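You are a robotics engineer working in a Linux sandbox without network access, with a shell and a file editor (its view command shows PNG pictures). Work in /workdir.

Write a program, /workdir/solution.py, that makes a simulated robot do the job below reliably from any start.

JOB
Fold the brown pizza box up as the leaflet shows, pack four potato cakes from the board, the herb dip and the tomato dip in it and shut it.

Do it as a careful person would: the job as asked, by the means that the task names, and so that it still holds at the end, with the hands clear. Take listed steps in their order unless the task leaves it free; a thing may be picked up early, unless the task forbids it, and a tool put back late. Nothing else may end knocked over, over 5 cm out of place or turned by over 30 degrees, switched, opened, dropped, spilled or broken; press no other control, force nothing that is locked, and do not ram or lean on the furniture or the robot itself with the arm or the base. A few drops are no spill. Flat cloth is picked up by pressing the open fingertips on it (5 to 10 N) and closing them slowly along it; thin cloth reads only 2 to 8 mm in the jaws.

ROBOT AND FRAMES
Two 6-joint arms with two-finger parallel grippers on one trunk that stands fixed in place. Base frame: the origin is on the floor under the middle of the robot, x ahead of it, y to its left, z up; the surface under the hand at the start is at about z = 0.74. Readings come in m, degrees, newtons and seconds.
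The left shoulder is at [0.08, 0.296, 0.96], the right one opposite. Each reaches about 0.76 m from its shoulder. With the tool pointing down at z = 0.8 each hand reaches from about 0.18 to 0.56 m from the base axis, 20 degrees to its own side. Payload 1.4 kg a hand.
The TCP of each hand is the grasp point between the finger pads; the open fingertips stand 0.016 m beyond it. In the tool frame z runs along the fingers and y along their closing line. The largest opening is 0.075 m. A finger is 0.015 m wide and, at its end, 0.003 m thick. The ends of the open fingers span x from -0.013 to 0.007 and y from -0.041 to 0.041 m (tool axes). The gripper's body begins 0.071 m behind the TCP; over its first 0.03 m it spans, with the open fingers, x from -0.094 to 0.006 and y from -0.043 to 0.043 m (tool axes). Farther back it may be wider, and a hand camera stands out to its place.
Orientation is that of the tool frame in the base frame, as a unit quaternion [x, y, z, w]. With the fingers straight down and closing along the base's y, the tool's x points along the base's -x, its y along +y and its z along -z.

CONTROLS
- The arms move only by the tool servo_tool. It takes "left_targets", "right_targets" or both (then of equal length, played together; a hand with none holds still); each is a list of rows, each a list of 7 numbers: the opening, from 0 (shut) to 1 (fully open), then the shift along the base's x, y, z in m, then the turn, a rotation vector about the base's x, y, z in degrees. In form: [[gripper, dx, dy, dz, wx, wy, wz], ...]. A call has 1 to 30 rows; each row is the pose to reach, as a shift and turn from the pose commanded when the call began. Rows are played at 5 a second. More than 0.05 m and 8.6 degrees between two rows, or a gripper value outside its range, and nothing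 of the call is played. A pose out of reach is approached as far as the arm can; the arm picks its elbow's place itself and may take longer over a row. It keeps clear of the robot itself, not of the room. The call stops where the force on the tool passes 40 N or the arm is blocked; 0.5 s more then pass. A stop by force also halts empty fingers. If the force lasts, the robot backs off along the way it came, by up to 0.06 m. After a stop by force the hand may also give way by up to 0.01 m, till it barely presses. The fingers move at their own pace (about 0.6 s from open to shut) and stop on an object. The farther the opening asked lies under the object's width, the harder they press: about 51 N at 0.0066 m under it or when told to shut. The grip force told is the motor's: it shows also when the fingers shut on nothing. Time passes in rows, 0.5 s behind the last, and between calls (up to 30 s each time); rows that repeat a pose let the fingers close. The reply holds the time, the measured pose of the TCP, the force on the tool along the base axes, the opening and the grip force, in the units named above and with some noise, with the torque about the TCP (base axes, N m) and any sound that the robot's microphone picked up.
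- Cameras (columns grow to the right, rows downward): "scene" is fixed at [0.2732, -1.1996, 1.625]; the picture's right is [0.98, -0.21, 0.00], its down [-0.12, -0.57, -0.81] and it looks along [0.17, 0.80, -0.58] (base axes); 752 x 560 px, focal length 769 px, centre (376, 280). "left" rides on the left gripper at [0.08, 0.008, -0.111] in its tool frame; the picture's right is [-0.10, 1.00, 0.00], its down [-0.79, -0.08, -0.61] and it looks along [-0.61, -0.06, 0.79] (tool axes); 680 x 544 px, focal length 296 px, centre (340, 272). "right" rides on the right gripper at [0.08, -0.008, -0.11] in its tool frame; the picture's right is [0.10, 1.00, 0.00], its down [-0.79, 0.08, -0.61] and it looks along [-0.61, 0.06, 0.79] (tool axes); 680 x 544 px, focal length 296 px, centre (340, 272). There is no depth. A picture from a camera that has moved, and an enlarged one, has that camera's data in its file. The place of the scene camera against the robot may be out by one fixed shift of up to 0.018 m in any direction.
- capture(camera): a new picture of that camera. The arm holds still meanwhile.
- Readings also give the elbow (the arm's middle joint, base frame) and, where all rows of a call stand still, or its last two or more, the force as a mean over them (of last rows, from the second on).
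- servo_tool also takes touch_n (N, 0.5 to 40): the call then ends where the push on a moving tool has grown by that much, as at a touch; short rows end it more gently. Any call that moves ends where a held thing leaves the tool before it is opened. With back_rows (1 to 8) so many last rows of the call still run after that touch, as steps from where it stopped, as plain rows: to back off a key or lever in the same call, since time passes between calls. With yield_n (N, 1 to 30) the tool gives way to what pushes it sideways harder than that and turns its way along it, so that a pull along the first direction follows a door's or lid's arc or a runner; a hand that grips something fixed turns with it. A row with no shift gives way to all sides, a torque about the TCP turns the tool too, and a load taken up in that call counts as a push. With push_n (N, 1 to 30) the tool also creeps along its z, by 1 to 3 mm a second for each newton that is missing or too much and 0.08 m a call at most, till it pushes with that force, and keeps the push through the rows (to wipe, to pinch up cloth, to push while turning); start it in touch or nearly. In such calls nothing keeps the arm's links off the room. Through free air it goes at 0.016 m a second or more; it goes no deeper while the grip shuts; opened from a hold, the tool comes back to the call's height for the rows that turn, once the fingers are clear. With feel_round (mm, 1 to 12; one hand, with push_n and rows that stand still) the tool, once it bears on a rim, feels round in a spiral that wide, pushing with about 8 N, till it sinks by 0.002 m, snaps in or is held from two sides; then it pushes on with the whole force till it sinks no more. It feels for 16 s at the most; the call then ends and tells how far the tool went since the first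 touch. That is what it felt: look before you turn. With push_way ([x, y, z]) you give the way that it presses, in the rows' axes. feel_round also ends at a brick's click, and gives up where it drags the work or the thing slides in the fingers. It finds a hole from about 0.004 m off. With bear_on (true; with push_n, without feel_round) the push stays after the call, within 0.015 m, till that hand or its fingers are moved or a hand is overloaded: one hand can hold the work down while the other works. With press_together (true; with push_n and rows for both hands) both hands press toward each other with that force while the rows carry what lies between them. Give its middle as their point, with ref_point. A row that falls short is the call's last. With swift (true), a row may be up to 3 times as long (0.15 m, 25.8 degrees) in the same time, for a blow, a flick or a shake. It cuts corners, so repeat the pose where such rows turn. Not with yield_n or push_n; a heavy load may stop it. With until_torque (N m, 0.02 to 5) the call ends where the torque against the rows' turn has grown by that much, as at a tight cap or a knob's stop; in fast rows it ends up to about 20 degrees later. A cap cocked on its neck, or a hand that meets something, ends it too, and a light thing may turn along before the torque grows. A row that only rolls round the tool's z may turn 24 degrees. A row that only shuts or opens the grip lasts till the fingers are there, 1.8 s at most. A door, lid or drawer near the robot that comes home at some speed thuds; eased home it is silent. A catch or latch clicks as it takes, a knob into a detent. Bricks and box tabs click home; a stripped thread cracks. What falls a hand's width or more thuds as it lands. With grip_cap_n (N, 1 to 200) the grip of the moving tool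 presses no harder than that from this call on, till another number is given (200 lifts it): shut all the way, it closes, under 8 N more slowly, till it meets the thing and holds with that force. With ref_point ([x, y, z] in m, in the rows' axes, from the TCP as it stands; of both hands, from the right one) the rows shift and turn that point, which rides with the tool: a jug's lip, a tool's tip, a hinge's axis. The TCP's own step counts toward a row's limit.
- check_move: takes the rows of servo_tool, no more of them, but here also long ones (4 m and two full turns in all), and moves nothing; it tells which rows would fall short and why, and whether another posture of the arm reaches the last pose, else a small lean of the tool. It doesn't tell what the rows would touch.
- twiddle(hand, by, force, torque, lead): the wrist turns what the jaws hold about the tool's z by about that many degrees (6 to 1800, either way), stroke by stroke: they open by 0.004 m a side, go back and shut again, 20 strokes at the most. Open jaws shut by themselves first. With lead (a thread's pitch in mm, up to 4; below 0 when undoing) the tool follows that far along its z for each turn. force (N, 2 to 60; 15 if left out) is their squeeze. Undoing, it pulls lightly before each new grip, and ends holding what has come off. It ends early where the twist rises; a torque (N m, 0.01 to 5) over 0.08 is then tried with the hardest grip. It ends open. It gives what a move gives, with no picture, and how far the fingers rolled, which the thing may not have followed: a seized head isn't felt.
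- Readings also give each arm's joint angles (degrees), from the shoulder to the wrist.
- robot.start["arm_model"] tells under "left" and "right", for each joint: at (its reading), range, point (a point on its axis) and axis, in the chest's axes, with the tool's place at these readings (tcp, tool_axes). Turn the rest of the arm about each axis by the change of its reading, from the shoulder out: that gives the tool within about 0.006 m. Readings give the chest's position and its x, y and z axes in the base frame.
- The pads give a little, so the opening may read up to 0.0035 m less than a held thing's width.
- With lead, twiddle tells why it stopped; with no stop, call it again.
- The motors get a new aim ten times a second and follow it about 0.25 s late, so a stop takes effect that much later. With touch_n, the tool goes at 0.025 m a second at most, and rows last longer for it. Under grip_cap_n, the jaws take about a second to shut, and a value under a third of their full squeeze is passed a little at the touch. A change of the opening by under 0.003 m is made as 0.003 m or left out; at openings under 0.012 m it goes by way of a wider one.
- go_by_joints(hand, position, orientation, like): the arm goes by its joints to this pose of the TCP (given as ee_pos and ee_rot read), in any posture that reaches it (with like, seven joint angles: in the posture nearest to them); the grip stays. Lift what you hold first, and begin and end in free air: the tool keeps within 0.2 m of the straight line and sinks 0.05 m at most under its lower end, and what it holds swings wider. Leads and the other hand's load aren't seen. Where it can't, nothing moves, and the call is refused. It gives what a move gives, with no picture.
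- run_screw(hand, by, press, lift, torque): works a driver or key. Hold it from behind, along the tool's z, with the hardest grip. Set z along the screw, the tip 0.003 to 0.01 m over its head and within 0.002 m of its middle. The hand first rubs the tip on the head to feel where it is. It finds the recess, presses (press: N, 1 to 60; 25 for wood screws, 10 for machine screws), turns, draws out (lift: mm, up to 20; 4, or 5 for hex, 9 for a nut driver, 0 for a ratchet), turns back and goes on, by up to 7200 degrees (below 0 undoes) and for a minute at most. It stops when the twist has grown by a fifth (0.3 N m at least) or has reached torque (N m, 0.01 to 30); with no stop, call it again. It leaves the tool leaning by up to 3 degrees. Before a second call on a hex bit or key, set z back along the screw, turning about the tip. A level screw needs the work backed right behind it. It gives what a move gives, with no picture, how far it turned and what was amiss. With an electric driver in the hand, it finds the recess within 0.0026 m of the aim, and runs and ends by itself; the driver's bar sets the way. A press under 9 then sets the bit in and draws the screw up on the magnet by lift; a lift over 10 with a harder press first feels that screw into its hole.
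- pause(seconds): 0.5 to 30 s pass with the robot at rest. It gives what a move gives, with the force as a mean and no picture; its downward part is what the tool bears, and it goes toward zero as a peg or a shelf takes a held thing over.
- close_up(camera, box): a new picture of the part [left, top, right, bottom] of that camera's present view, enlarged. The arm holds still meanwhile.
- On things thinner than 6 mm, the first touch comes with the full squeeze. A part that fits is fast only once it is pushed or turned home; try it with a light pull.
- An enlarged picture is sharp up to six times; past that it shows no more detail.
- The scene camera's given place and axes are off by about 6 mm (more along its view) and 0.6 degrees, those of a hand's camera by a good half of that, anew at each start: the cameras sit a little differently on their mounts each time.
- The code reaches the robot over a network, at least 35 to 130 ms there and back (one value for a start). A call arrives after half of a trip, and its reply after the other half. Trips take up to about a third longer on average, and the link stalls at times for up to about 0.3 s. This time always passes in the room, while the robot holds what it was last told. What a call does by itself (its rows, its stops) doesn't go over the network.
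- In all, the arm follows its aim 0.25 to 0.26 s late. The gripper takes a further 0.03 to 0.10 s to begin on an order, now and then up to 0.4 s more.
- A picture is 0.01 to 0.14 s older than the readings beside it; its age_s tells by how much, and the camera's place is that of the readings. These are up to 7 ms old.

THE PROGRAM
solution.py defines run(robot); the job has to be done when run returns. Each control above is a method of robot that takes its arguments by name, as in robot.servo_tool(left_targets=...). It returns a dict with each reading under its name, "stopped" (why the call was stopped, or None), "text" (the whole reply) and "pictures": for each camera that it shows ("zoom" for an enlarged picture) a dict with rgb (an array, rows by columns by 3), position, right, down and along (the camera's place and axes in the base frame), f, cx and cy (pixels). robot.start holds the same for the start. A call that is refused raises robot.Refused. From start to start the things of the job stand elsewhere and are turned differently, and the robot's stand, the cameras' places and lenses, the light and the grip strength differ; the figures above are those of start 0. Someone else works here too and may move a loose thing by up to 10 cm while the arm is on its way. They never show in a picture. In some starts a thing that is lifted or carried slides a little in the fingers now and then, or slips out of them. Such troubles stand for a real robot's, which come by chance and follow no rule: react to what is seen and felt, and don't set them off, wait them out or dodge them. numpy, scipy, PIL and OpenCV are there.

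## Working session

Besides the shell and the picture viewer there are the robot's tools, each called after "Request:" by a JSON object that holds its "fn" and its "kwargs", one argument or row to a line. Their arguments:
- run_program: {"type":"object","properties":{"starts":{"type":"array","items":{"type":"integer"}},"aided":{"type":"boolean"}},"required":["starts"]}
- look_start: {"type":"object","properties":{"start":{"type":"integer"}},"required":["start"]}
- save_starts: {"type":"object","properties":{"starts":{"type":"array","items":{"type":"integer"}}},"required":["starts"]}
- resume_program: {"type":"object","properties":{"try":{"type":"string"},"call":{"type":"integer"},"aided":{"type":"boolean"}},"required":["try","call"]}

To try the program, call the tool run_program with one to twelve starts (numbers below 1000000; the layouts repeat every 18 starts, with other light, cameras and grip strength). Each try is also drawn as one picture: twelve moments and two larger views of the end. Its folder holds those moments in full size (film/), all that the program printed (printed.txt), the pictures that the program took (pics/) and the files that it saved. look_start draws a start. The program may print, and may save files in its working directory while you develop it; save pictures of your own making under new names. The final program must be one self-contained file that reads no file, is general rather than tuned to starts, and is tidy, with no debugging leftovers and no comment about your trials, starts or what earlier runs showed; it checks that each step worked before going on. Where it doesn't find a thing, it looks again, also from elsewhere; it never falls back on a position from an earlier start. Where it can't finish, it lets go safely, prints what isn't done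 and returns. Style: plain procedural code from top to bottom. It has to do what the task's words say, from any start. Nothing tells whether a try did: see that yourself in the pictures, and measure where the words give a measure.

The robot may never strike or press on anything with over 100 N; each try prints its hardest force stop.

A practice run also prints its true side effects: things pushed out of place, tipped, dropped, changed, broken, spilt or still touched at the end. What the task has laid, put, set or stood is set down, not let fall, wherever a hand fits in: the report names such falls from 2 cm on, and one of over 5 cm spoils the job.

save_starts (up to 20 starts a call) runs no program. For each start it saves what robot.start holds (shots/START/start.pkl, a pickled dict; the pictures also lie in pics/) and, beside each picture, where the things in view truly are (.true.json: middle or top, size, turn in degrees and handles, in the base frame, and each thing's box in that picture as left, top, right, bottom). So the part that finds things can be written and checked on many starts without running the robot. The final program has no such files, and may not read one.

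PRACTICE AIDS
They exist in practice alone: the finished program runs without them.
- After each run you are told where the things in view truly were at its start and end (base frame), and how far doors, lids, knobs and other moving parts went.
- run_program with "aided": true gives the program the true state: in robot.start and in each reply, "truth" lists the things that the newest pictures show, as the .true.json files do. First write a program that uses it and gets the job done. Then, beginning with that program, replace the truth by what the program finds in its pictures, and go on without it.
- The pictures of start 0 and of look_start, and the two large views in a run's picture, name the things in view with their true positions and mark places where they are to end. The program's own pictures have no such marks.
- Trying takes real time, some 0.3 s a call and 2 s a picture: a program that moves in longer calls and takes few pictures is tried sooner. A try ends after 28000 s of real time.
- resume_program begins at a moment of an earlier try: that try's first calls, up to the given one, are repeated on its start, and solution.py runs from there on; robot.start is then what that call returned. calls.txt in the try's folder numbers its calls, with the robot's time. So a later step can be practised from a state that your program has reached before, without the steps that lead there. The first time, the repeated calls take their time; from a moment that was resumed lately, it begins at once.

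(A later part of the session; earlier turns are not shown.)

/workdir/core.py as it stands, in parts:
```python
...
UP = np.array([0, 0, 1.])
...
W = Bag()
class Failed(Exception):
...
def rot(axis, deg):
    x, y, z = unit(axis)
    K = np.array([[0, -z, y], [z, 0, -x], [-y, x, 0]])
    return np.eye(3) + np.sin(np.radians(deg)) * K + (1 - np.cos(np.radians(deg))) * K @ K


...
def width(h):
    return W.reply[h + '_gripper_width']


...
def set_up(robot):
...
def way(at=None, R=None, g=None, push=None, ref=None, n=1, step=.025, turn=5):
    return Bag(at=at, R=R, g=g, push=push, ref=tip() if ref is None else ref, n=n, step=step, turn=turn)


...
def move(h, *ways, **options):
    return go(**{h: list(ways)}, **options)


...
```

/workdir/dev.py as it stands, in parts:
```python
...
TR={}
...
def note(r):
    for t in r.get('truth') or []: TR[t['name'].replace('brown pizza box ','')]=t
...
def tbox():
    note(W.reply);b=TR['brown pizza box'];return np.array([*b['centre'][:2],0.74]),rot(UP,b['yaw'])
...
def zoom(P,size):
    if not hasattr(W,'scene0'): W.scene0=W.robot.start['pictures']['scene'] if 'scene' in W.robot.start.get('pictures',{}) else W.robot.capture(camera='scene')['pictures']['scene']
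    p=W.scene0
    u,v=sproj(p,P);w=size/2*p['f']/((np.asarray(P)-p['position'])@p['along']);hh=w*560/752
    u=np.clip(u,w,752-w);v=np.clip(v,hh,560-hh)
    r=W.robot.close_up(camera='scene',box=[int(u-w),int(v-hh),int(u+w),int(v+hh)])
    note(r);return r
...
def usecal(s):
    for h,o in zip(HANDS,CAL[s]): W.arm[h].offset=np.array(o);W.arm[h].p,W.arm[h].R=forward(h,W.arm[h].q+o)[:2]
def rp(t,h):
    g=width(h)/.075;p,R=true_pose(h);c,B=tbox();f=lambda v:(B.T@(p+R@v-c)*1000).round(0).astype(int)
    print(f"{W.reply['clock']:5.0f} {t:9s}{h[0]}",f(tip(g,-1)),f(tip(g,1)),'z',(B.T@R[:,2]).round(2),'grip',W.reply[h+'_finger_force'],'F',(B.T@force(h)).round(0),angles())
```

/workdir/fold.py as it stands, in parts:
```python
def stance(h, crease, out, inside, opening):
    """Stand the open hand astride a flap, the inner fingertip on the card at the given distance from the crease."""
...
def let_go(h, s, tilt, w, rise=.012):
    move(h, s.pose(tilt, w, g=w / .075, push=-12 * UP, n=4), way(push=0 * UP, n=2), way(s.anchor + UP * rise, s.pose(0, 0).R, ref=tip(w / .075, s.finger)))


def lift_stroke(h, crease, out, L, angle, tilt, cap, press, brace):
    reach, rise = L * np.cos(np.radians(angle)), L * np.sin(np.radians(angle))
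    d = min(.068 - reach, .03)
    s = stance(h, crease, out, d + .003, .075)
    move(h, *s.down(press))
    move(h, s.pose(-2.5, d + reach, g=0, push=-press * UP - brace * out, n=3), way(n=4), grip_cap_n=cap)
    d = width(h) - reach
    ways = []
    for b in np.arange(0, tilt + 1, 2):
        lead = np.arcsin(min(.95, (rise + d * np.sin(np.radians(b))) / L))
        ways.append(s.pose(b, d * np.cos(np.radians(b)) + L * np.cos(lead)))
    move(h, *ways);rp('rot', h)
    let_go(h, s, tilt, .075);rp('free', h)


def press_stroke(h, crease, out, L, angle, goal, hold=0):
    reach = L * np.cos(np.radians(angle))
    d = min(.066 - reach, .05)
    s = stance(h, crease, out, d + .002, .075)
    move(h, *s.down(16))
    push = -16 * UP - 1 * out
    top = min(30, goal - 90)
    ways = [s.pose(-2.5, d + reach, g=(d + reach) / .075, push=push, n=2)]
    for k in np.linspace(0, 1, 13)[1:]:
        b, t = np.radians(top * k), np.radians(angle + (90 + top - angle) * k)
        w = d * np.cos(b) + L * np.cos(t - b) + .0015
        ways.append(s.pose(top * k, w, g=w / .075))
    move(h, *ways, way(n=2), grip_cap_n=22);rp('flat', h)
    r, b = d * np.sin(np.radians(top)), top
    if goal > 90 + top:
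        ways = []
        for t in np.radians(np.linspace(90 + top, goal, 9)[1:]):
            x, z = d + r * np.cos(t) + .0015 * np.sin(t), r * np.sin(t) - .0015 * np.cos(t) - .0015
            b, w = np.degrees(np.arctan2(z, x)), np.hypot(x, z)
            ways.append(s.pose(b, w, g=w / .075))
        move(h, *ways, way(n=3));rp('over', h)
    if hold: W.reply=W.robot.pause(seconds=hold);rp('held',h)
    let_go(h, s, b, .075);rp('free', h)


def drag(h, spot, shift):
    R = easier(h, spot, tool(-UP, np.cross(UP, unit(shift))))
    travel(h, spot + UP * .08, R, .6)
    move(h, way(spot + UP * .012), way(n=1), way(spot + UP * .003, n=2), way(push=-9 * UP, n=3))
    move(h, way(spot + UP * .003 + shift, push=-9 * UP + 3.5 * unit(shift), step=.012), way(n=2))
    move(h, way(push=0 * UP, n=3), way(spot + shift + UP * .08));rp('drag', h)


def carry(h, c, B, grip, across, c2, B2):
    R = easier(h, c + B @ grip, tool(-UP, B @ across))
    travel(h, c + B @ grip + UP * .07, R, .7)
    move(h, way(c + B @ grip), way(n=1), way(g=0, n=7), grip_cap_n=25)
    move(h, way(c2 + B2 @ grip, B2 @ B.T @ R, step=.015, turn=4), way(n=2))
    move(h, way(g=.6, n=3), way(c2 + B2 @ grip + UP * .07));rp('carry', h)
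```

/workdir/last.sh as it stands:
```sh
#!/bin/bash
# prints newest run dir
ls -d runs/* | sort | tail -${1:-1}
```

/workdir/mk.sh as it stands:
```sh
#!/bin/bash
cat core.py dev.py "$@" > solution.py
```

```bash
cd /workdir; head -16 $(./last.sh)/printed.txt | cut -c1-170
```

```text
   10 drag     r [-17 104  81] [21 80 80] z [-0.02 -0.   -1.  ] grip 0.0 F [-1. -0. -2.] [432, -218, 741] 171 t0 
   20 rot      r [82 42  1] [109  43  14] z [ 0.44  0.   -0.9 ] grip 0.1 F [ 7.  2. 18.] [432, -217, 741] 171 t0 rs=4
   24 free     r [84 43 15] [158  43  17] z [ 0.03  0.01 -1.  ] grip 0.2 F [-3. -0. -1.] [431, -217, 741] 171 t0 rs=4
   33 rot      r [94 42  1] [135  42  24] z [ 0.49  0.01 -0.87] grip 6.8 F [ 6.  1. 18.] [437, -217, 741] 171 t0 rs=32
   36 free     r [90 43 14] [165  43  17] z [ 0.03  0.01 -1.  ] grip 0.1 F [-2. -0. -2.] [437, -217, 741] 171 t0 rs=12
   46 rot      r [94 42  1] [135  42  24] z [ 0.49  0.   -0.87] grip 12.7 F [ 7.  1. 16.] [443, -217, 741] 171 t0 rs=37
   49 free     r [90 43 14] [165  43  17] z [ 0.03  0.01 -1.  ] grip 0.0 F [-4. -2. -2.] [443, -217, 741] 171 t0 rs=17
   57 rot      r [94 41  1] [135  41  24] z [ 0.49  0.   -0.87] grip 5.1 F [ 7.  1. 16.] [448, -217, 741] 171 t0 rs=42
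   60 free     r [87 43 14] [162  43  17] z [ 0.03  0.   -1.  ] grip 0.0 F [-3. -1. -1.] [448, -217, 741] 171 t0 rs=18
   70 rot      r [93 43  1] [131  44  24] z [ 0.51  0.01 -0.86] grip 18.7 F [ 7.  2. 18.] [451, -217, 741] 170 t0 rs=52
   73 free     r [86 44 14] [161  45  17] z [ 0.04  0.01 -1.  ] grip 0.1 F [-4. -1. -2.] [452, -218, 741] 170 t0 rs=22
   82 rot      r [93 42  1] [131  42  23] z [ 0.5   0.   -0.86] grip 8.9 F [ 8.  1. 16.] [456, -218, 741] 170 t0 rs=56
   85 free     r [85 43 14] [160  44  17] z [ 0.03  0.01 -1.  ] grip 0.0 F [-3. -1. -2.] [456, -218, 741] 170 t0 rs=25
   92 flat     r [92 44  1] [129  44  23] z [ 0.51  0.01 -0.86] grip 18.0 F [10.  1. 17.] [459, -218, 741] 169 t0 rs=56
   95 free     r [88 43 15] [163  45  18] z [ 0.04  0.01 -1.  ] grip 0.1 F [-3. -1. -1.] [461, -219, 741] 169 t0 rs=26
  102 flat     r [93 43  3] [127  42  28] z [ 0.59  0.01 -0.81] grip 19.9 F [ 7. -0. 18.] [465, -219, 741] 169 t0 rs=59
```

```bash
cd /workdir; python3 - <<'E'
s=open('fold.py').read()
i=s.index('def lift_stroke');j=s.index('def press_stroke')
s=s[:i]+'''def lift_stroke(h, crease, out, L, angle, tilt, cap, press):
    reach, rise = L * np.cos(np.radians(angle)), L * np.sin(np.radians(angle))
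    opening = min(.075, reach + .024)
    s = stance(h, crease, out, .006, opening)
    move(h, *s.down(press))
    move(h, s.pose(-2.5, .005 + reach, g=0, push=-press * UP - 3 * out, n=3), way(n=4), grip_cap_n=cap);rp('close', h)
    w = width(h)
    ways = [s.pose(b, w, push=-np.interp(b, (15, 35), (press, 15)) * UP - np.interp(b, (15, 30), (3, -2)) * out) for b in np.arange(0, tilt + 1, 2.5)]
    move(h, *ways[:9]);rp('rot', h)
    move(h, *ways[9:]);rp('rot', h)
    let_go(h, s, tilt, .075);rp('free', h)


'''+s[j:]
s=s.replace("top = min(30, goal - 90)","top = min(19, goal - 90)")
s=s.replace("move(h, *s.down(16))\n    push = -16 * UP - 1 * out","move(h, *s.down(19))\n    push = -19 * UP - 2 * out")
open('fold.py','w').write(s)
E
cat > e4.py <<'E'
def side(h,sg,name,y):
    def geo():
        c,B=tbox();return c+B@[sg*.0965,y,0],sg*B[:,0],.0511,TR[name]['now']
    zoom(geo()[0],.3)
    for k in range(6):
        if geo()[3]>=35: break
        lift_stroke(h,*geo(),40,*((15,21) if geo()[3]<8 else (12,18)))
    else: raise Failed('lift')
    if geo()[3]<55: press_stroke(h,*geo(),109)
    if geo()[3]<55: raise Failed('up')
    press_stroke(h,*geo(),150)
    if geo()[3]<85: press_stroke(h,*geo(),165)
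    move(h,way(W.arm[h].p+UP*.06))
def run(robot):
    set_up(robot);usecal(3);note(robot.start);h='right'
    c,B=tbox();drag(h,c+B@[0,.08,0],np.array([.415,-.23,.74])-c)
    side(h,1,'right side',.04)
    carry(h,*tbox(),np.array([.0965,.04,.015]),np.array([1,0,0]),np.array([.395,-.23,.74]),rot(UP,180))
    side(h,-1,'left side',.06)
    zoom(tbox()[0],.4)
E
./mk.sh fold.py e4.py
```

```text
(no output)
```

Request:
{"fn": "run_program", "kwargs": {
  "starts": [3],
  "aided": true
}}

```text
start 3: the program crashed; ended at 77 s after 65 calls; force stops 0; side effects: none; picture: runs/022_start3/film.png
truly, at the start (base frame, m): brown pizza box middle [0.457, -0.194, 0.741], turned 170.0 degrees; potato cake middle [0.482, 0.121, 0.758], turned -156.0 degrees; brown pizza box inside top [0.457, -0.195, 0.743], turned 170.0 degrees; potato cake middle [0.421, 0.182, 0.758], turned 134.0 degrees; potato cake middle [0.485, 0.241, 0.758], turned -86.0 degrees; potato cake middle [0.546, 0.181, 0.758], turned -16.0 degrees; herb dip middle [0.55, 0.305, 0.761], turned -46.0 degrees; tomato dip middle [0.609, 0.243, 0.761], turned -46.0 degrees; brown pizza box right front ear middle [0.359, -0.047, 0.741], turned to -0.0 degrees (shut 90.0, open 0.0); brown pizza box right side middle [0.337, -0.173, 0.741], turned to 0.0 degrees (shut 90.0, open 0.0); brown pizza box front wall middle [0.479, -0.068, 0.741], turned to -0.0 degrees (shut 90.0, open 0.0); brown pizza box wall top middle [0.484, -0.04, 0.741], turned to -0.0 degrees (shut 90.0, open 0.0); board middle [0.516, 0.213, 0.744], turned -46.0 degrees; brown pizza box inner wall middle [0.489, -0.012, 0.741], turned to 0.0 degrees (shut 90.0, open 0.0); brown pizza box right back ear middle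 [0.315, -0.298, 0.741], turned to 0.0 degrees (shut 90.0, open 0.0); brown pizza box back wall middle [0.436, -0.319, 0.741], turned to -0.0 degrees (shut 90.0, open 0.0)
truly, at the end (base frame, m): brown pizza box middle [0.423, -0.214, 0.741], turned 172.0 degrees; potato cake middle [0.482, 0.121, 0.758], turned -156.0 degrees; brown pizza box inside top [0.422, -0.215, 0.743], turned 172.0 degrees; potato cake middle [0.421, 0.182, 0.758], turned 134.0 degrees; potato cake middle [0.485, 0.241, 0.758], turned -86.0 degrees; potato cake middle [0.546, 0.181, 0.758], turned -16.0 degrees; herb dip middle [0.55, 0.305, 0.761], turned -46.0 degrees; tomato dip middle [0.609, 0.243, 0.761], turned -46.0 degrees; brown pizza box right side middle [0.309, -0.198, 0.76], turned to 45.2 degrees (shut 90.0, open 0.0); brown pizza box right back ear middle [0.292, -0.323, 0.76], turned to 0.1 degrees (shut 90.0, open 0.0); brown pizza box back wall middle [0.405, -0.34, 0.742], turned to 0.1 degrees (shut 90.0, open 0.0); brown pizza box right front ear middle [0.327, -0.071, 0.76], turned to 0.0 degrees (shut 90.0, open 0.0); brown pizza box front wall middle [0.44, -0.088, 0.742], turned to 0.6 degrees (shut 90.0, open 0.0); brown pizza box right lid wing middle [0.276, -0.448, 0.742], turned to 0.0 degrees (shut 90.0, open 0.0); brown pizza box wall top middle [0.444, -0.059, 0.742], turned to -0.1 degrees (shut 90.0, open 0.0); brown pizza box lid middle [0.388, -0.46, 0.742], turned to -0.1 degrees (shut 90.0, open 0.0)
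truly, parts that move: brown pizza box right front ear turns from 90 (shut) to 0 (open) degrees: -0 at the start, -0 to -0 on the way, 0 at the end; brown pizza box right side turns from 90 (shut) to 0 (open) degrees: 0 at the start, 0 to 92.6 on the way, 45.2 at the end; brown pizza box front wall turns from 90 (shut) to 0 (open) degrees: -0 at the start, -0 to 0.6 on the way, 0.6 at the end; brown pizza box wall top turns from 90 (shut) to 0 (open) degrees: -0 at the start, -0.1 to -0 on the way, -0.1 at the end; brown pizza box inner wall turns from 90 (shut) to 0 (open) degrees: 0 at the start, 0 to 0 on the way, 0 at the end; brown pizza box right back ear turns from 90 (shut) to 0 (open) degrees: 0 at the start, 0 to 0.1 on the way, 0.1 at the end; brown pizza box back wall turns from 90 (shut) to 0 (open) degrees: -0 at the start, -0 to 0.2 on the way, 0.1 at the end; brown pizza box left back ear turns from 90 (shut) to 0 (open) degrees: 0 at the start, 0 to 0.1 on the way, 0.1 at the end
  1] [140  45  18] z [ 0.36  0.02 -0.93] grip 13.0 F [ 6.  1. 20.] [424, -217, 741] 171 t0 rs=24
   21 rot      r [96 44  3] [131  44  33] z [ 0.66  0.02 -0.76] grip 10.5 F [ 4.  2. 16.] [424, -217, 741] 171 t0 rs=44
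   25 free     r [97 43 15] [172  44  17] z [ 0.03  0.   -1.  ] grip 0.0 F [-3. -1. -2.] [424, -217, 741] 171 t0 rs=15
   30 close    r [97 43  0] [144  42  -2] z [-0.05  0.03 -1.  ] grip 8.1 F [ 4.  2. 16.] [424, -216, 741] 172 t0 rs=12
   33 rot      r [95 43  1] [139  42  17] z [ 0.35  0.01 -0.94] grip 7.9 F [ 6.  1. 17.] [424, -216, 741] 172 t0 rs=36
   35 rot      r [95 43  2] [130  42  32] z [ 0.65  0.01 -0.76] grip 13.3 F [ 3.  1. 15.] [424, -216, 741] 172 t0 rs=56
   38 free     r [98 42 15] [173  41  17] z [ 0.03  0.   -1.  ] grip 0.0 F [-2. -2. -3.] [424, -216, 741] 172 t0 rs=24
   44 close    r [94 43  0] [140  44  -2] z [-0.05  0.02 -1.  ] grip 9.7 F [ 8. -1. 19.] [423, -215, 741] 172 t0 rs=21
   46 rot      r [94 44  1] [135  43  17] z [ 0.35  0.02 -0.94] grip 12.2 F [ 5.  1. 16.] [423, -215, 741] 172 t0 rs=45
   49 rot      r [94 43  2] [127  43  30] z [ 0.65  0.01 -0.76] grip 7.6 F [ 3.  1. 16.] [423, -215, 741] 172 t0 rs=66
   52 free     r [97 43 15] [172  43  17] z [ 0.03  0.01 -1.  ] grip 0.0 F [-3.  0. -2.] [423, -215, 741] 172 t0 rs=30
   58 close    r [94 43  0] [136  43  -2] z [-0.05  0.02 -1.  ] grip 11.7 F [ 7. -0. 20.] [422, -214, 741] 172 t0 rs=30
   61 rot      r [93 43  1] [131  42  15] z [ 0.35  0.01 -0.94] grip 12.4 F [ 5.  0. 17.] [422, -214, 741] 172 t0 rs=55
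   64 rot      r [93 43  3] [123  43  28] z [ 0.65  0.01 -0.76] grip 10.3 F [ 2. -0. 15.] [422, -214, 741] 172 t0 rs=76
   67 free     r [98 44 15] [172  44  17] z [ 0.03  0.01 -1.  ] grip 0.1 F [-3. -1. -2.] [422, -214, 741] 172 t0 rs=37
   75 flat     r [80 41  1] [105  41  11] z [ 0.37  0.01 -0.93] grip 0.1 F [ 9.  1. 18.] [422, -214, 741] 172 t0 rs=93
   77 free     r [78 42 14] [153  43  16] z [ 0.03  0.   -1.  ] grip 0.1 F [-3.  1. -1.] [423, -214, 741] 172 t0 rs=45
Traceback (most recent call last):
  File "solution.py", line 346, in run
    side(h,1,'right side',.04)
    ~~~~^^^^^^^^^^^^^^^^^^^^^^
  File "solution.py", line 339, in side
    if geo()[3]<55: raise Failed('up')
                    ^^^^^^^^^^^^^^^^^^
<run_path>.Failed: up
```

```bash
cd /workdir; head -24 $(./last.sh)/printed.txt | cut -c1-170
```

```text
   10 drag     r [-13 107  81] [21 78 80] z [-0.02 -0.   -1.  ] grip 0.0 F [-1. -0. -2.] [424, -218, 741] 171 t0 
   17 close    r [96 44  0] [143  45  -2] z [-0.05  0.03 -1.  ] grip 8.8 F [ 7. -1. 20.] [423, -217, 741] 171 t0 
   19 rot      r [96 44  1] [140  45  18] z [ 0.36  0.02 -0.93] grip 13.0 F [ 6.  1. 20.] [424, -217, 741] 171 t0 rs=24
   21 rot      r [96 44  3] [131  44  33] z [ 0.66  0.02 -0.76] grip 10.5 F [ 4.  2. 16.] [424, -217, 741] 171 t0 rs=44
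   25 free     r [97 43 15] [172  44  17] z [ 0.03  0.   -1.  ] grip 0.0 F [-3. -1. -2.] [424, -217, 741] 171 t0 rs=15
   30 close    r [97 43  0] [144  42  -2] z [-0.05  0.03 -1.  ] grip 8.1 F [ 4.  2. 16.] [424, -216, 741] 172 t0 rs=12
   33 rot      r [95 43  1] [139  42  17] z [ 0.35  0.01 -0.94] grip 7.9 F [ 6.  1. 17.] [424, -216, 741] 172 t0 rs=36
   35 rot      r [95 43  2] [130  42  32] z [ 0.65  0.01 -0.76] grip 13.3 F [ 3.  1. 15.] [424, -216, 741] 172 t0 rs=56
   38 free     r [98 42 15] [173  41  17] z [ 0.03  0.   -1.  ] grip 0.0 F [-2. -2. -3.] [424, -216, 741] 172 t0 rs=24
   44 close    r [94 43  0] [140  44  -2] z [-0.05  0.02 -1.  ] grip 9.7 F [ 8. -1. 19.] [423, -215, 741] 172 t0 rs=21
   46 rot      r [94 44  1] [135  43  17] z [ 0.35  0.02 -0.94] grip 12.2 F [ 5.  1. 16.] [423, -215, 741] 172 t0 rs=45
   49 rot      r [94 43  2] [127  43  30] z [ 0.65  0.01 -0.76] grip 7.6 F [ 3.  1. 16.] [423, -215, 741] 172 t0 rs=66
   52 free     r [97 43 15] [172  43  17] z [ 0.03  0.01 -1.  ] grip 0.0 F [-3.  0. -2.] [423, -215, 741] 172 t0 rs=30
   58 close    r [94 43  0] [136  43  -2] z [-0.05  0.02 -1.  ] grip 11.7 F [ 7. -0. 20.] [422, -214, 741] 172 t0 rs=30
   61 rot      r [93 43  1] [131  42  15] z [ 0.35  0.01 -0.94] grip 12.4 F [ 5.  0. 17.] [422, -214, 741] 172 t0 rs=55
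   64 rot      r [93 43  3] [123  43  28] z [ 0.65  0.01 -0.76] grip 10.3 F [ 2. -0. 15.] [422, -214, 741] 172 t0 rs=76
   67 free     r [98 44 15] [172  44  17] z [ 0.03  0.01 -1.  ] grip 0.1 F [-3. -1. -2.] [422, -214, 741] 172 t0 rs=37
   75 flat     r [80 41  1] [105  41  11] z [ 0.37  0.01 -0.93] grip 0.1 F [ 9.  1. 18.] [422, -214, 741] 172 t0 rs=93
   77 free     r [78 42 14] [153  43  16] z [ 0.03  0.   -1.  ] grip 0.1 F [-3.  1. -1.] [423, -214, 741] 172 t0 rs=45
Traceback (most recent call last):
```

```bash
cd /workdir; ls; cat mk.sh last.sh; wc -l *.py; cat core.py
```

```text
cal0.pkl
cal3.pkl
core.py
dev.py
e1.py
e2.py
e3.py
e4.py
fold.py
last.sh
lib.py
mk.sh
off.py
old
pics
runs
sheet.py
shots
solution.py
start0
tools.py
v
vis.py
#!/bin/bash
cat core.py dev.py "$@" > solution.py
#!/bin/bash
# prints newest run dir
ls -d runs/* | sort | tail -${1:-1}
  226 core.py
   30 dev.py
   18 e1.py
   26 e2.py
   28 e3.py
   20 e4.py
   73 fold.py
  206 lib.py
    5 off.py
   11 sheet.py
  349 solution.py
   27 tools.py
   99 vis.py
 1118 total
import numpy as np
import cv2
from types import SimpleNamespace as Bag
from scipy.spatial.transform import Rotation as Rot

HANDS = ('left', 'right')
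UP = np.array([0, 0, 1.])
USED = [0, 1, 3, 4, 5, 6]
FRICTION = np.array([.35, 1.2, .9, .75, .75, .75])
STIFFNESS = np.radians([80, 80, 80, 10, 10, 10])
W = Bag()


class Failed(Exception):
    pass


def unit(v):
    v = np.asarray(v, float)
    return v / np.linalg.norm(v)


def rot(axis, deg):
    x, y, z = unit(axis)
    K = np.array([[0, -z, y], [z, 0, -x], [-y, x, 0]])
    return np.eye(3) + np.sin(np.radians(deg)) * K + (1 - np.cos(np.radians(deg))) * K @ K


def rotvec(R):
    return Rot.from_matrix(R).as_rotvec()


def lean(towards, deg):
    return unit(towards) * np.sin(np.radians(deg)) - UP * np.cos(np.radians(deg))


def tool(z, y):
    z = unit(z)
    y = unit(y - z * (y @ z))
    return np.column_stack([np.cross(y, z), y, z])


def tip(opening=0, finger=0, back=0):
    return np.array([0, finger * opening * .0375, .016 - back])


def forward(h, q):
    a = W.arm[h]
    R, t, axes, points = np.eye(3), np.zeros(3), [], []
    for axis, point, angle in zip(a.axes, a.points, q - a.zero):
        axes.append(R @ axis)
        points.append(R @ point + t)
        Q = rot(axis, angle)
        t, R = t + R @ (point - Q @ point), R @ Q
    return R @ a.tcp + t, R @ a.tool, np.array(axes), np.array(points)


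def inverse(h, p, R, q, steps=40, slack=0):
    limits = W.arm[h].limits + [-slack, slack]
    for _ in range(steps):
        p0, R0, axes, points = forward(h, q)
        e = np.r_[p - p0, .2 * rotvec(R @ R0.T)]
        if np.abs(e).max() < 2e-5:
            break
        J = np.vstack([np.cross(axes, p0 - points).T, .2 * axes.T])
        dq = np.degrees(np.linalg.solve(J.T @ J + 1e-5 * np.eye(6), J.T @ e))
        q = np.clip(q + dq * min(1, 25 / np.abs(dq).max()), limits[:, 0], limits[:, 1])
    return q, np.linalg.norm(e)


def read_pose(h):
    return np.array(W.reply[h + '_ee_pos']), Rot.from_quat(W.reply[h + '_ee_rot']).as_matrix()


def read_joints(h):
    return inverse(h, *read_pose(h), np.array(W.reply[h + '_joint angles'])[USED], slack=10)[0]


def true_pose(h):
    return forward(h, read_joints(h) + W.arm[h].offset)[:2]


def width(h):
    return W.reply[h + '_gripper_width']


def force(h):
    return np.array(W.reply[h + '_wrist_force'])


def adopt(h):
    a = W.arm[h]
    a.q, a.slip, a.push = read_joints(h), np.zeros(6), np.zeros(3)
    a.sent = read_pose(h)
    a.p, a.R = true_pose(h)


def set_up(robot):
    W.robot, W.reply, W.arm = robot, robot.start, {}
    for h in HANDS:
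        m = robot.start['arm_model'][h]
        chest = np.array([0, 0, .96])
        W.arm[h] = Bag(zero=np.array(m['at'])[USED], points=np.array(m['point'])[USED] + chest,
                       axes=np.array([unit(m['axis'][j]) for j in USED]), limits=np.array(m['range'])[USED],
                       tcp=np.array(m['tcp']) + chest, tool=Rot.from_matrix(np.array(m['tool_axes']).T).as_matrix(),
                       offset=np.zeros(6), g=min(1, width(h) / .075))
        adopt(h)


def way(at=None, R=None, g=None, push=None, ref=None, n=1, step=.025, turn=5):
    return Bag(at=at, R=R, g=g, push=push, ref=tip() if ref is None else ref, n=n, step=step, turn=turn)


def between(p0, R0, p1, R1, n):
    w = rotvec(R1 @ R0.T)
    return [(p0 + (p1 - p0) * k / n, Rot.from_rotvec(w * k / n).as_matrix() @ R0) for k in range(1, n + 1)]


def row_count(p0, R0, p1, R1, step, turn):
    return int(np.ceil(max(np.linalg.norm(p1 - p0) / step, np.degrees(np.linalg.norm(rotvec(R1 @ R0.T))) / turn, 1e-9)))


def plan(h, ways):
    a = W.arm[h]
    p, R, g, push, q, rows = a.p, a.R, a.g, a.push, a.q + a.offset, []
    for w in ways:
        start = p + R @ w.ref
        goal, R1 = start if w.at is None else np.asarray(w.at, float), R if w.R is None else w.R
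        push1 = push if w.push is None else np.asarray(w.push, float)
        g = g if w.g is None else w.g
        n = max(w.n, row_count(start, R, goal, R1, w.step, w.turn))
        for k, (point, Rk) in enumerate(between(start, R, goal, R1, n), 1):
            p = point - Rk @ w.ref
            q, miss = inverse(h, p, Rk, q)
            rows.append(Bag(p=p, R=Rk, q=q - a.offset, g=g, push=push + (push1 - push) * k / n, point=point, miss=miss))
        R, push = R1, push1
    return rows


def command(h, row):
    a = W.arm[h]
    a.slip = np.clip(a.slip + (row.q - a.q) / (.08 + .08 * np.linalg.norm(row.push)), -1, 1)
    a.q, a.p, a.R, a.g, a.push = row.q, row.p, row.R, row.g, row.push
    p, R, axes, points = forward(h, row.q)
    load = np.cross(row.point - points, row.push)
    weight = np.cross(p + R @ [-.04, 0, -.09] - points, -UP)
    sag = np.array([0, 0, 0, -5.7, -6.9, 0]) * (axes * weight).sum(1) - [0, .1, .1, 0, 0, 0]
    a.cmd = np.clip(row.q + a.slip * FRICTION + sag + (axes * load).sum(1) / STIFFNESS, a.limits[:, 0] + .2, a.limits[:, 1] - .2)
    return forward(h, a.cmd)[:2]


def play(plans, **options):
    n = max(map(len, plans.values()))
    last, rows = {h: W.arm[h].sent for h in plans}, {h: [] for h in plans}
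    for k in range(n):
        goals = {h: command(h, v[min(k, len(v) - 1)]) for h, v in plans.items()}
        parts = max(row_count(*last[h], *goals[h], .048, 8.3) for h in plans)
        for h in plans:
            rows[h] += [(*pose, W.arm[h].g) for pose in between(*last[h], *goals[h], parts)]
        last = goals
    for i in range(0, max(map(len, rows.values())), 30):
        targets = {h + '_targets': [[float(g), *map(float, p - W.arm[h].sent[0]), *map(float, np.degrees(rotvec(R @ W.arm[h].sent[1].T)))]
                                    for p, R, g in v[i:i + 30]] for h, v in rows.items()}
        verdict = W.robot.check_move(**targets)['text']
        if 'short' in verdict:
            raise Failed('a move is out of reach: ' + verdict)
        W.reply = W.robot.servo_tool(**targets, **options)
        for h, v in rows.items():
            W.arm[h].sent = v[i:i + 30][-1][:2]
        trace()
        if W.reply['stopped'] or 'out of reach' in W.reply['text']:
            for h in plans:
                adopt(h)
            return False
    return True


def go(left=None, right=None, **options):
    plans = {h: plan(h, w if isinstance(w, list) else [w]) for h, w in zip(HANDS, (left, right)) if w is not None}
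    for h, v in plans.items():
        worst = max(v, key=lambda r: r.miss)
        if worst.miss > .002:
            print('IK short', h, round(worst.miss, 4), worst.q.round(0))
    return play(plans, **options)


def move(h, *ways, **options):
    return go(**{h: list(ways)}, **options)


def solve(h, point, R, ref=None):
    """Joint angles that put the tool's point ref at point, and how far they miss."""
    p = point - R @ (tip() if ref is None else ref)
    a = W.arm[h]
    bearing = np.degrees(np.arctan2(p[1] - a.points[0, 1], p[0] - a.points[0, 0]))
    seed = np.array([bearing, 50, 70, 40, 90, 0.])
    R0 = forward(h, seed)[1]
    x = R0.T @ R[:, 0]
    seed[5] = np.clip(np.degrees(np.arctan2(x[1], x[0])), -110, 110)
    return inverse(h, p, R, seed, 80)


def easier(h, point, R):
    """R or R rolled by half a turn, whichever leaves the wrist more room."""
    options = [R, R @ np.diag([-1., -1, 1])]
    cost = [miss * 1e4 + abs(q[5]) for q, miss in (solve(h, point, o) for o in options)]
    return options[int(np.argmin(cost))]


def travel_rows(h, point, R, g=None, ref=None):
    a = W.arm[h]
    goal, miss = solve(h, point, R, ref)
    if miss > .002:
        raise Failed(f'the {h} hand cannot reach {np.round(point, 3)}')
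    start = a.q + a.offset
    n = int(np.abs(goal - start).max() / 6) + 1
    rows = []
    for k in range(1, n + 1):
        q = start + (goal - start) * k / n
        p, Rk = forward(h, q)[:2]
        rows.append(Bag(p=p, R=Rk, q=q - a.offset, g=a.g if g is None else g, push=np.zeros(3), point=p, miss=0))
    return rows + rows[-1:]


def travel(h, point, R, g=None, ref=None):
    return play({h: travel_rows(h, point, R, g, ref)})
```

```bash
cd /workdir; cat dev.py; cat fold.py; cat e4.py
```

```text
np.set_printoptions(precision=3,suppress=True,linewidth=200)
TR={}
def trace():
    r=W.reply;note(r)
    extra=[l for l in r['text'].split('\n') if not any(k in l.split(':')[0] for k in('clock','_ee_','_force','mean force','_torque','_width','_joint angles','_elbow','joints allow','chest','stops so far'))]
    if extra: print('EXTRA',[e[:220] for e in extra])
def note(r):
    for t in r.get('truth') or []: TR[t['name'].replace('brown pizza box ','')]=t
def angles():
    note(W.reply);b=TR['brown pizza box']
    return f"{[round(x*1000) for x in b['centre']]} {b['yaw']%360:.0f} t{b['tilt']:.0f} "+' '.join(f"{''.join(w[0] for w in t['name'].split()[3:])}={t['now']:.0f}" for t in sorted(W.reply.get('truth',[]),key=lambda t:t['name']) if abs(t.get('now',0))>0.6)
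def tbox():
    note(W.reply);b=TR['brown pizza box'];return np.array([*b['centre'][:2],0.74]),rot(UP,b['yaw'])
def sproj(p,P):
    d=np.asarray(P)-p['position'];z=d@p['along']
    return np.stack([p['cx']+p['f']*(d@p['right'])/z,p['cy']+p['f']*(d@p['down'])/z],-1)
def zoom(P,size):
    if not hasattr(W,'scene0'): W.scene0=W.robot.start['pictures']['scene'] if 'scene' in W.robot.start.get('pictures',{}) else W.robot.capture(camera='scene')['pictures']['scene']
    p=W.scene0
    u,v=sproj(p,P);w=size/2*p['f']/((np.asarray(P)-p['position'])@p['along']);hh=w*560/752
    u=np.clip(u,w,752-w);v=np.clip(v,hh,560-hh)
    r=W.robot.close_up(camera='scene',box=[int(u-w),int(v-hh),int(u+w),int(v+hh)])
    note(r);return r
def snap(h): r=W.robot.capture(camera=h);note(r);return r
CAL={3:([-.29,-.27,1.12,-1.48,.53,.62],[-.2,.02,.15,-1.31,-.73,-.38]),0:([-.42,.21,.03,1.19,1.13,1.71],[.84,-.31,.59,-1.23,.13,-3.47])}
def usecal(s):
    for h,o in zip(HANDS,CAL[s]): W.arm[h].offset=np.array(o);W.arm[h].p,W.arm[h].R=forward(h,W.arm[h].q+o)[:2]
def rp(t,h):
    g=width(h)/.075;p,R=true_pose(h);c,B=tbox();f=lambda v:(B.T@(p+R@v-c)*1000).round(0).astype(int)
    print(f"{W.reply['clock']:5.0f} {t:9s}{h[0]}",f(tip(g,-1)),f(tip(g,1)),'z',(B.T@R[:,2]).round(2),'grip',W.reply[h+'_finger_force'],'F',(B.T@force(h)).round(0),angles())


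def stance(h, crease, out, inside, opening):
    """Stand the open hand astride a flap, the inner fingertip on the card at the given distance from the crease."""
    anchor = crease - out * inside + UP * .003
    R = easier(h, anchor, tool(-UP, out))
    finger = -np.sign(R[:, 1] @ out)
    s = Bag(anchor=anchor, finger=finger, out=out, pose=lambda tilt, w, **k: way(anchor, rot(np.cross(out, UP), tilt) @ R, ref=tip(w / .075, finger), **k))
    ref, R0 = tip(opening / .075, finger), s.pose(-2.5, 0).R
    if np.linalg.norm(W.arm[h].p - anchor) > .1 or W.arm[h].R[:, 1] @ R[:, 1] < .8:
        travel(h, anchor + UP * .085, R0, opening / .075, ref)
    else:
        move(h, way(anchor + UP * .012, R0, opening / .075, ref=ref))
    s.down = lambda press: [way(anchor + UP * .01, ref=ref), way(n=2), s.pose(-2.5, opening, n=2), s.pose(-2.5, opening, push=-press * UP, n=4)]
    return s


def let_go(h, s, tilt, w, rise=.012):
    move(h, s.pose(tilt, w, g=w / .075, push=-12 * UP, n=4), way(push=0 * UP, n=2), way(s.anchor + UP * rise, s.pose(0, 0).R, ref=tip(w / .075, s.finger)))


def lift_stroke(h, crease, out, L, angle, tilt, cap, press):
    reach, rise = L * np.cos(np.radians(angle)), L * np.sin(np.radians(angle))
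    opening = min(.075, reach + .024)
    s = stance(h, crease, out, .006, opening)
    move(h, *s.down(press))
    move(h, s.pose(-2.5, .005 + reach, g=0, push=-press * UP - 3 * out, n=3), way(n=4), grip_cap_n=cap);rp('close', h)
    w = width(h)
    ways = [s.pose(b, w, push=-np.interp(b, (15, 35), (press, 15)) * UP - np.interp(b, (15, 30), (3, -2)) * out) for b in np.arange(0, tilt + 1, 2.5)]
    move(h, *ways[:9]);rp('rot', h)
    move(h, *ways[9:]);rp('rot', h)
    let_go(h, s, tilt, .075);rp('free', h)


def press_stroke(h, crease, out, L, angle, goal, hold=0):
    reach = L * np.cos(np.radians(angle))
    d = min(.066 - reach, .05)
    s = stance(h, crease, out, d + .002, .075)
    move(h, *s.down(19))
    push = -19 * UP - 2 * out
    top = min(19, goal - 90)
    ways = [s.pose(-2.5, d + reach, g=(d + reach) / .075, push=push, n=2)]
    for k in np.linspace(0, 1, 13)[1:]:
        b, t = np.radians(top * k), np.radians(angle + (90 + top - angle) * k)
        w = d * np.cos(b) + L * np.cos(t - b) + .0015
        ways.append(s.pose(top * k, w, g=w / .075))
    move(h, *ways, way(n=2), grip_cap_n=22);rp('flat', h)
    r, b = d * np.sin(np.radians(top)), top
    if goal > 90 + top:
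        ways = []
        for t in np.radians(np.linspace(90 + top, goal, 9)[1:]):
            x, z = d + r * np.cos(t) + .0015 * np.sin(t), r * np.sin(t) - .0015 * np.cos(t) - .0015
            b, w = np.degrees(np.arctan2(z, x)), np.hypot(x, z)
            ways.append(s.pose(b, w, g=w / .075))
        move(h, *ways, way(n=3));rp('over', h)
    if hold: W.reply=W.robot.pause(seconds=hold);rp('held',h)
    let_go(h, s, b, .075);rp('free', h)


def drag(h, spot, shift):
    R = easier(h, spot, tool(-UP, np.cross(UP, unit(shift))))
    travel(h, spot + UP * .08, R, .6)
    move(h, way(spot + UP * .012), way(n=1), way(spot + UP * .003, n=2), way(push=-9 * UP, n=3))
    move(h, way(spot + UP * .003 + shift, push=-9 * UP + 3.5 * unit(shift), step=.012), way(n=2))
    move(h, way(push=0 * UP, n=3), way(spot + shift + UP * .08));rp('drag', h)


def carry(h, c, B, grip, across, c2, B2):
    R = easier(h, c + B @ grip, tool(-UP, B @ across))
    travel(h, c + B @ grip + UP * .07, R, .7)
    move(h, way(c + B @ grip), way(n=1), way(g=0, n=7), grip_cap_n=25)
    move(h, way(c2 + B2 @ grip, B2 @ B.T @ R, step=.015, turn=4), way(n=2))
    move(h, way(g=.6, n=3), way(c2 + B2 @ grip + UP * .07));rp('carry', h)
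def side(h,sg,name,y):
    def geo():
        c,B=tbox();return c+B@[sg*.0965,y,0],sg*B[:,0],.0511,TR[name]['now']
    zoom(geo()[0],.3)
    for k in range(6):
        if geo()[3]>=35: break
        lift_stroke(h,*geo(),40,*((15,21) if geo()[3]<8 else (12,18)))
    else: raise Failed('lift')
    if geo()[3]<55: press_stroke(h,*geo(),109)
    if geo()[3]<55: raise Failed('up')
    press_stroke(h,*geo(),150)
    if geo()[3]<85: press_stroke(h,*geo(),165)
    move(h,way(W.arm[h].p+UP*.06))
def run(robot):
    set_up(robot);usecal(3);note(robot.start);h='right'
    c,B=tbox();drag(h,c+B@[0,.08,0],np.array([.415,-.23,.74])-c)
    side(h,1,'right side',.04)
    carry(h,*tbox(),np.array([.0965,.04,.015]),np.array([1,0,0]),np.array([.395,-.23,.74]),rot(UP,180))
    side(h,-1,'left side',.06)
    zoom(tbox()[0],.4)
```

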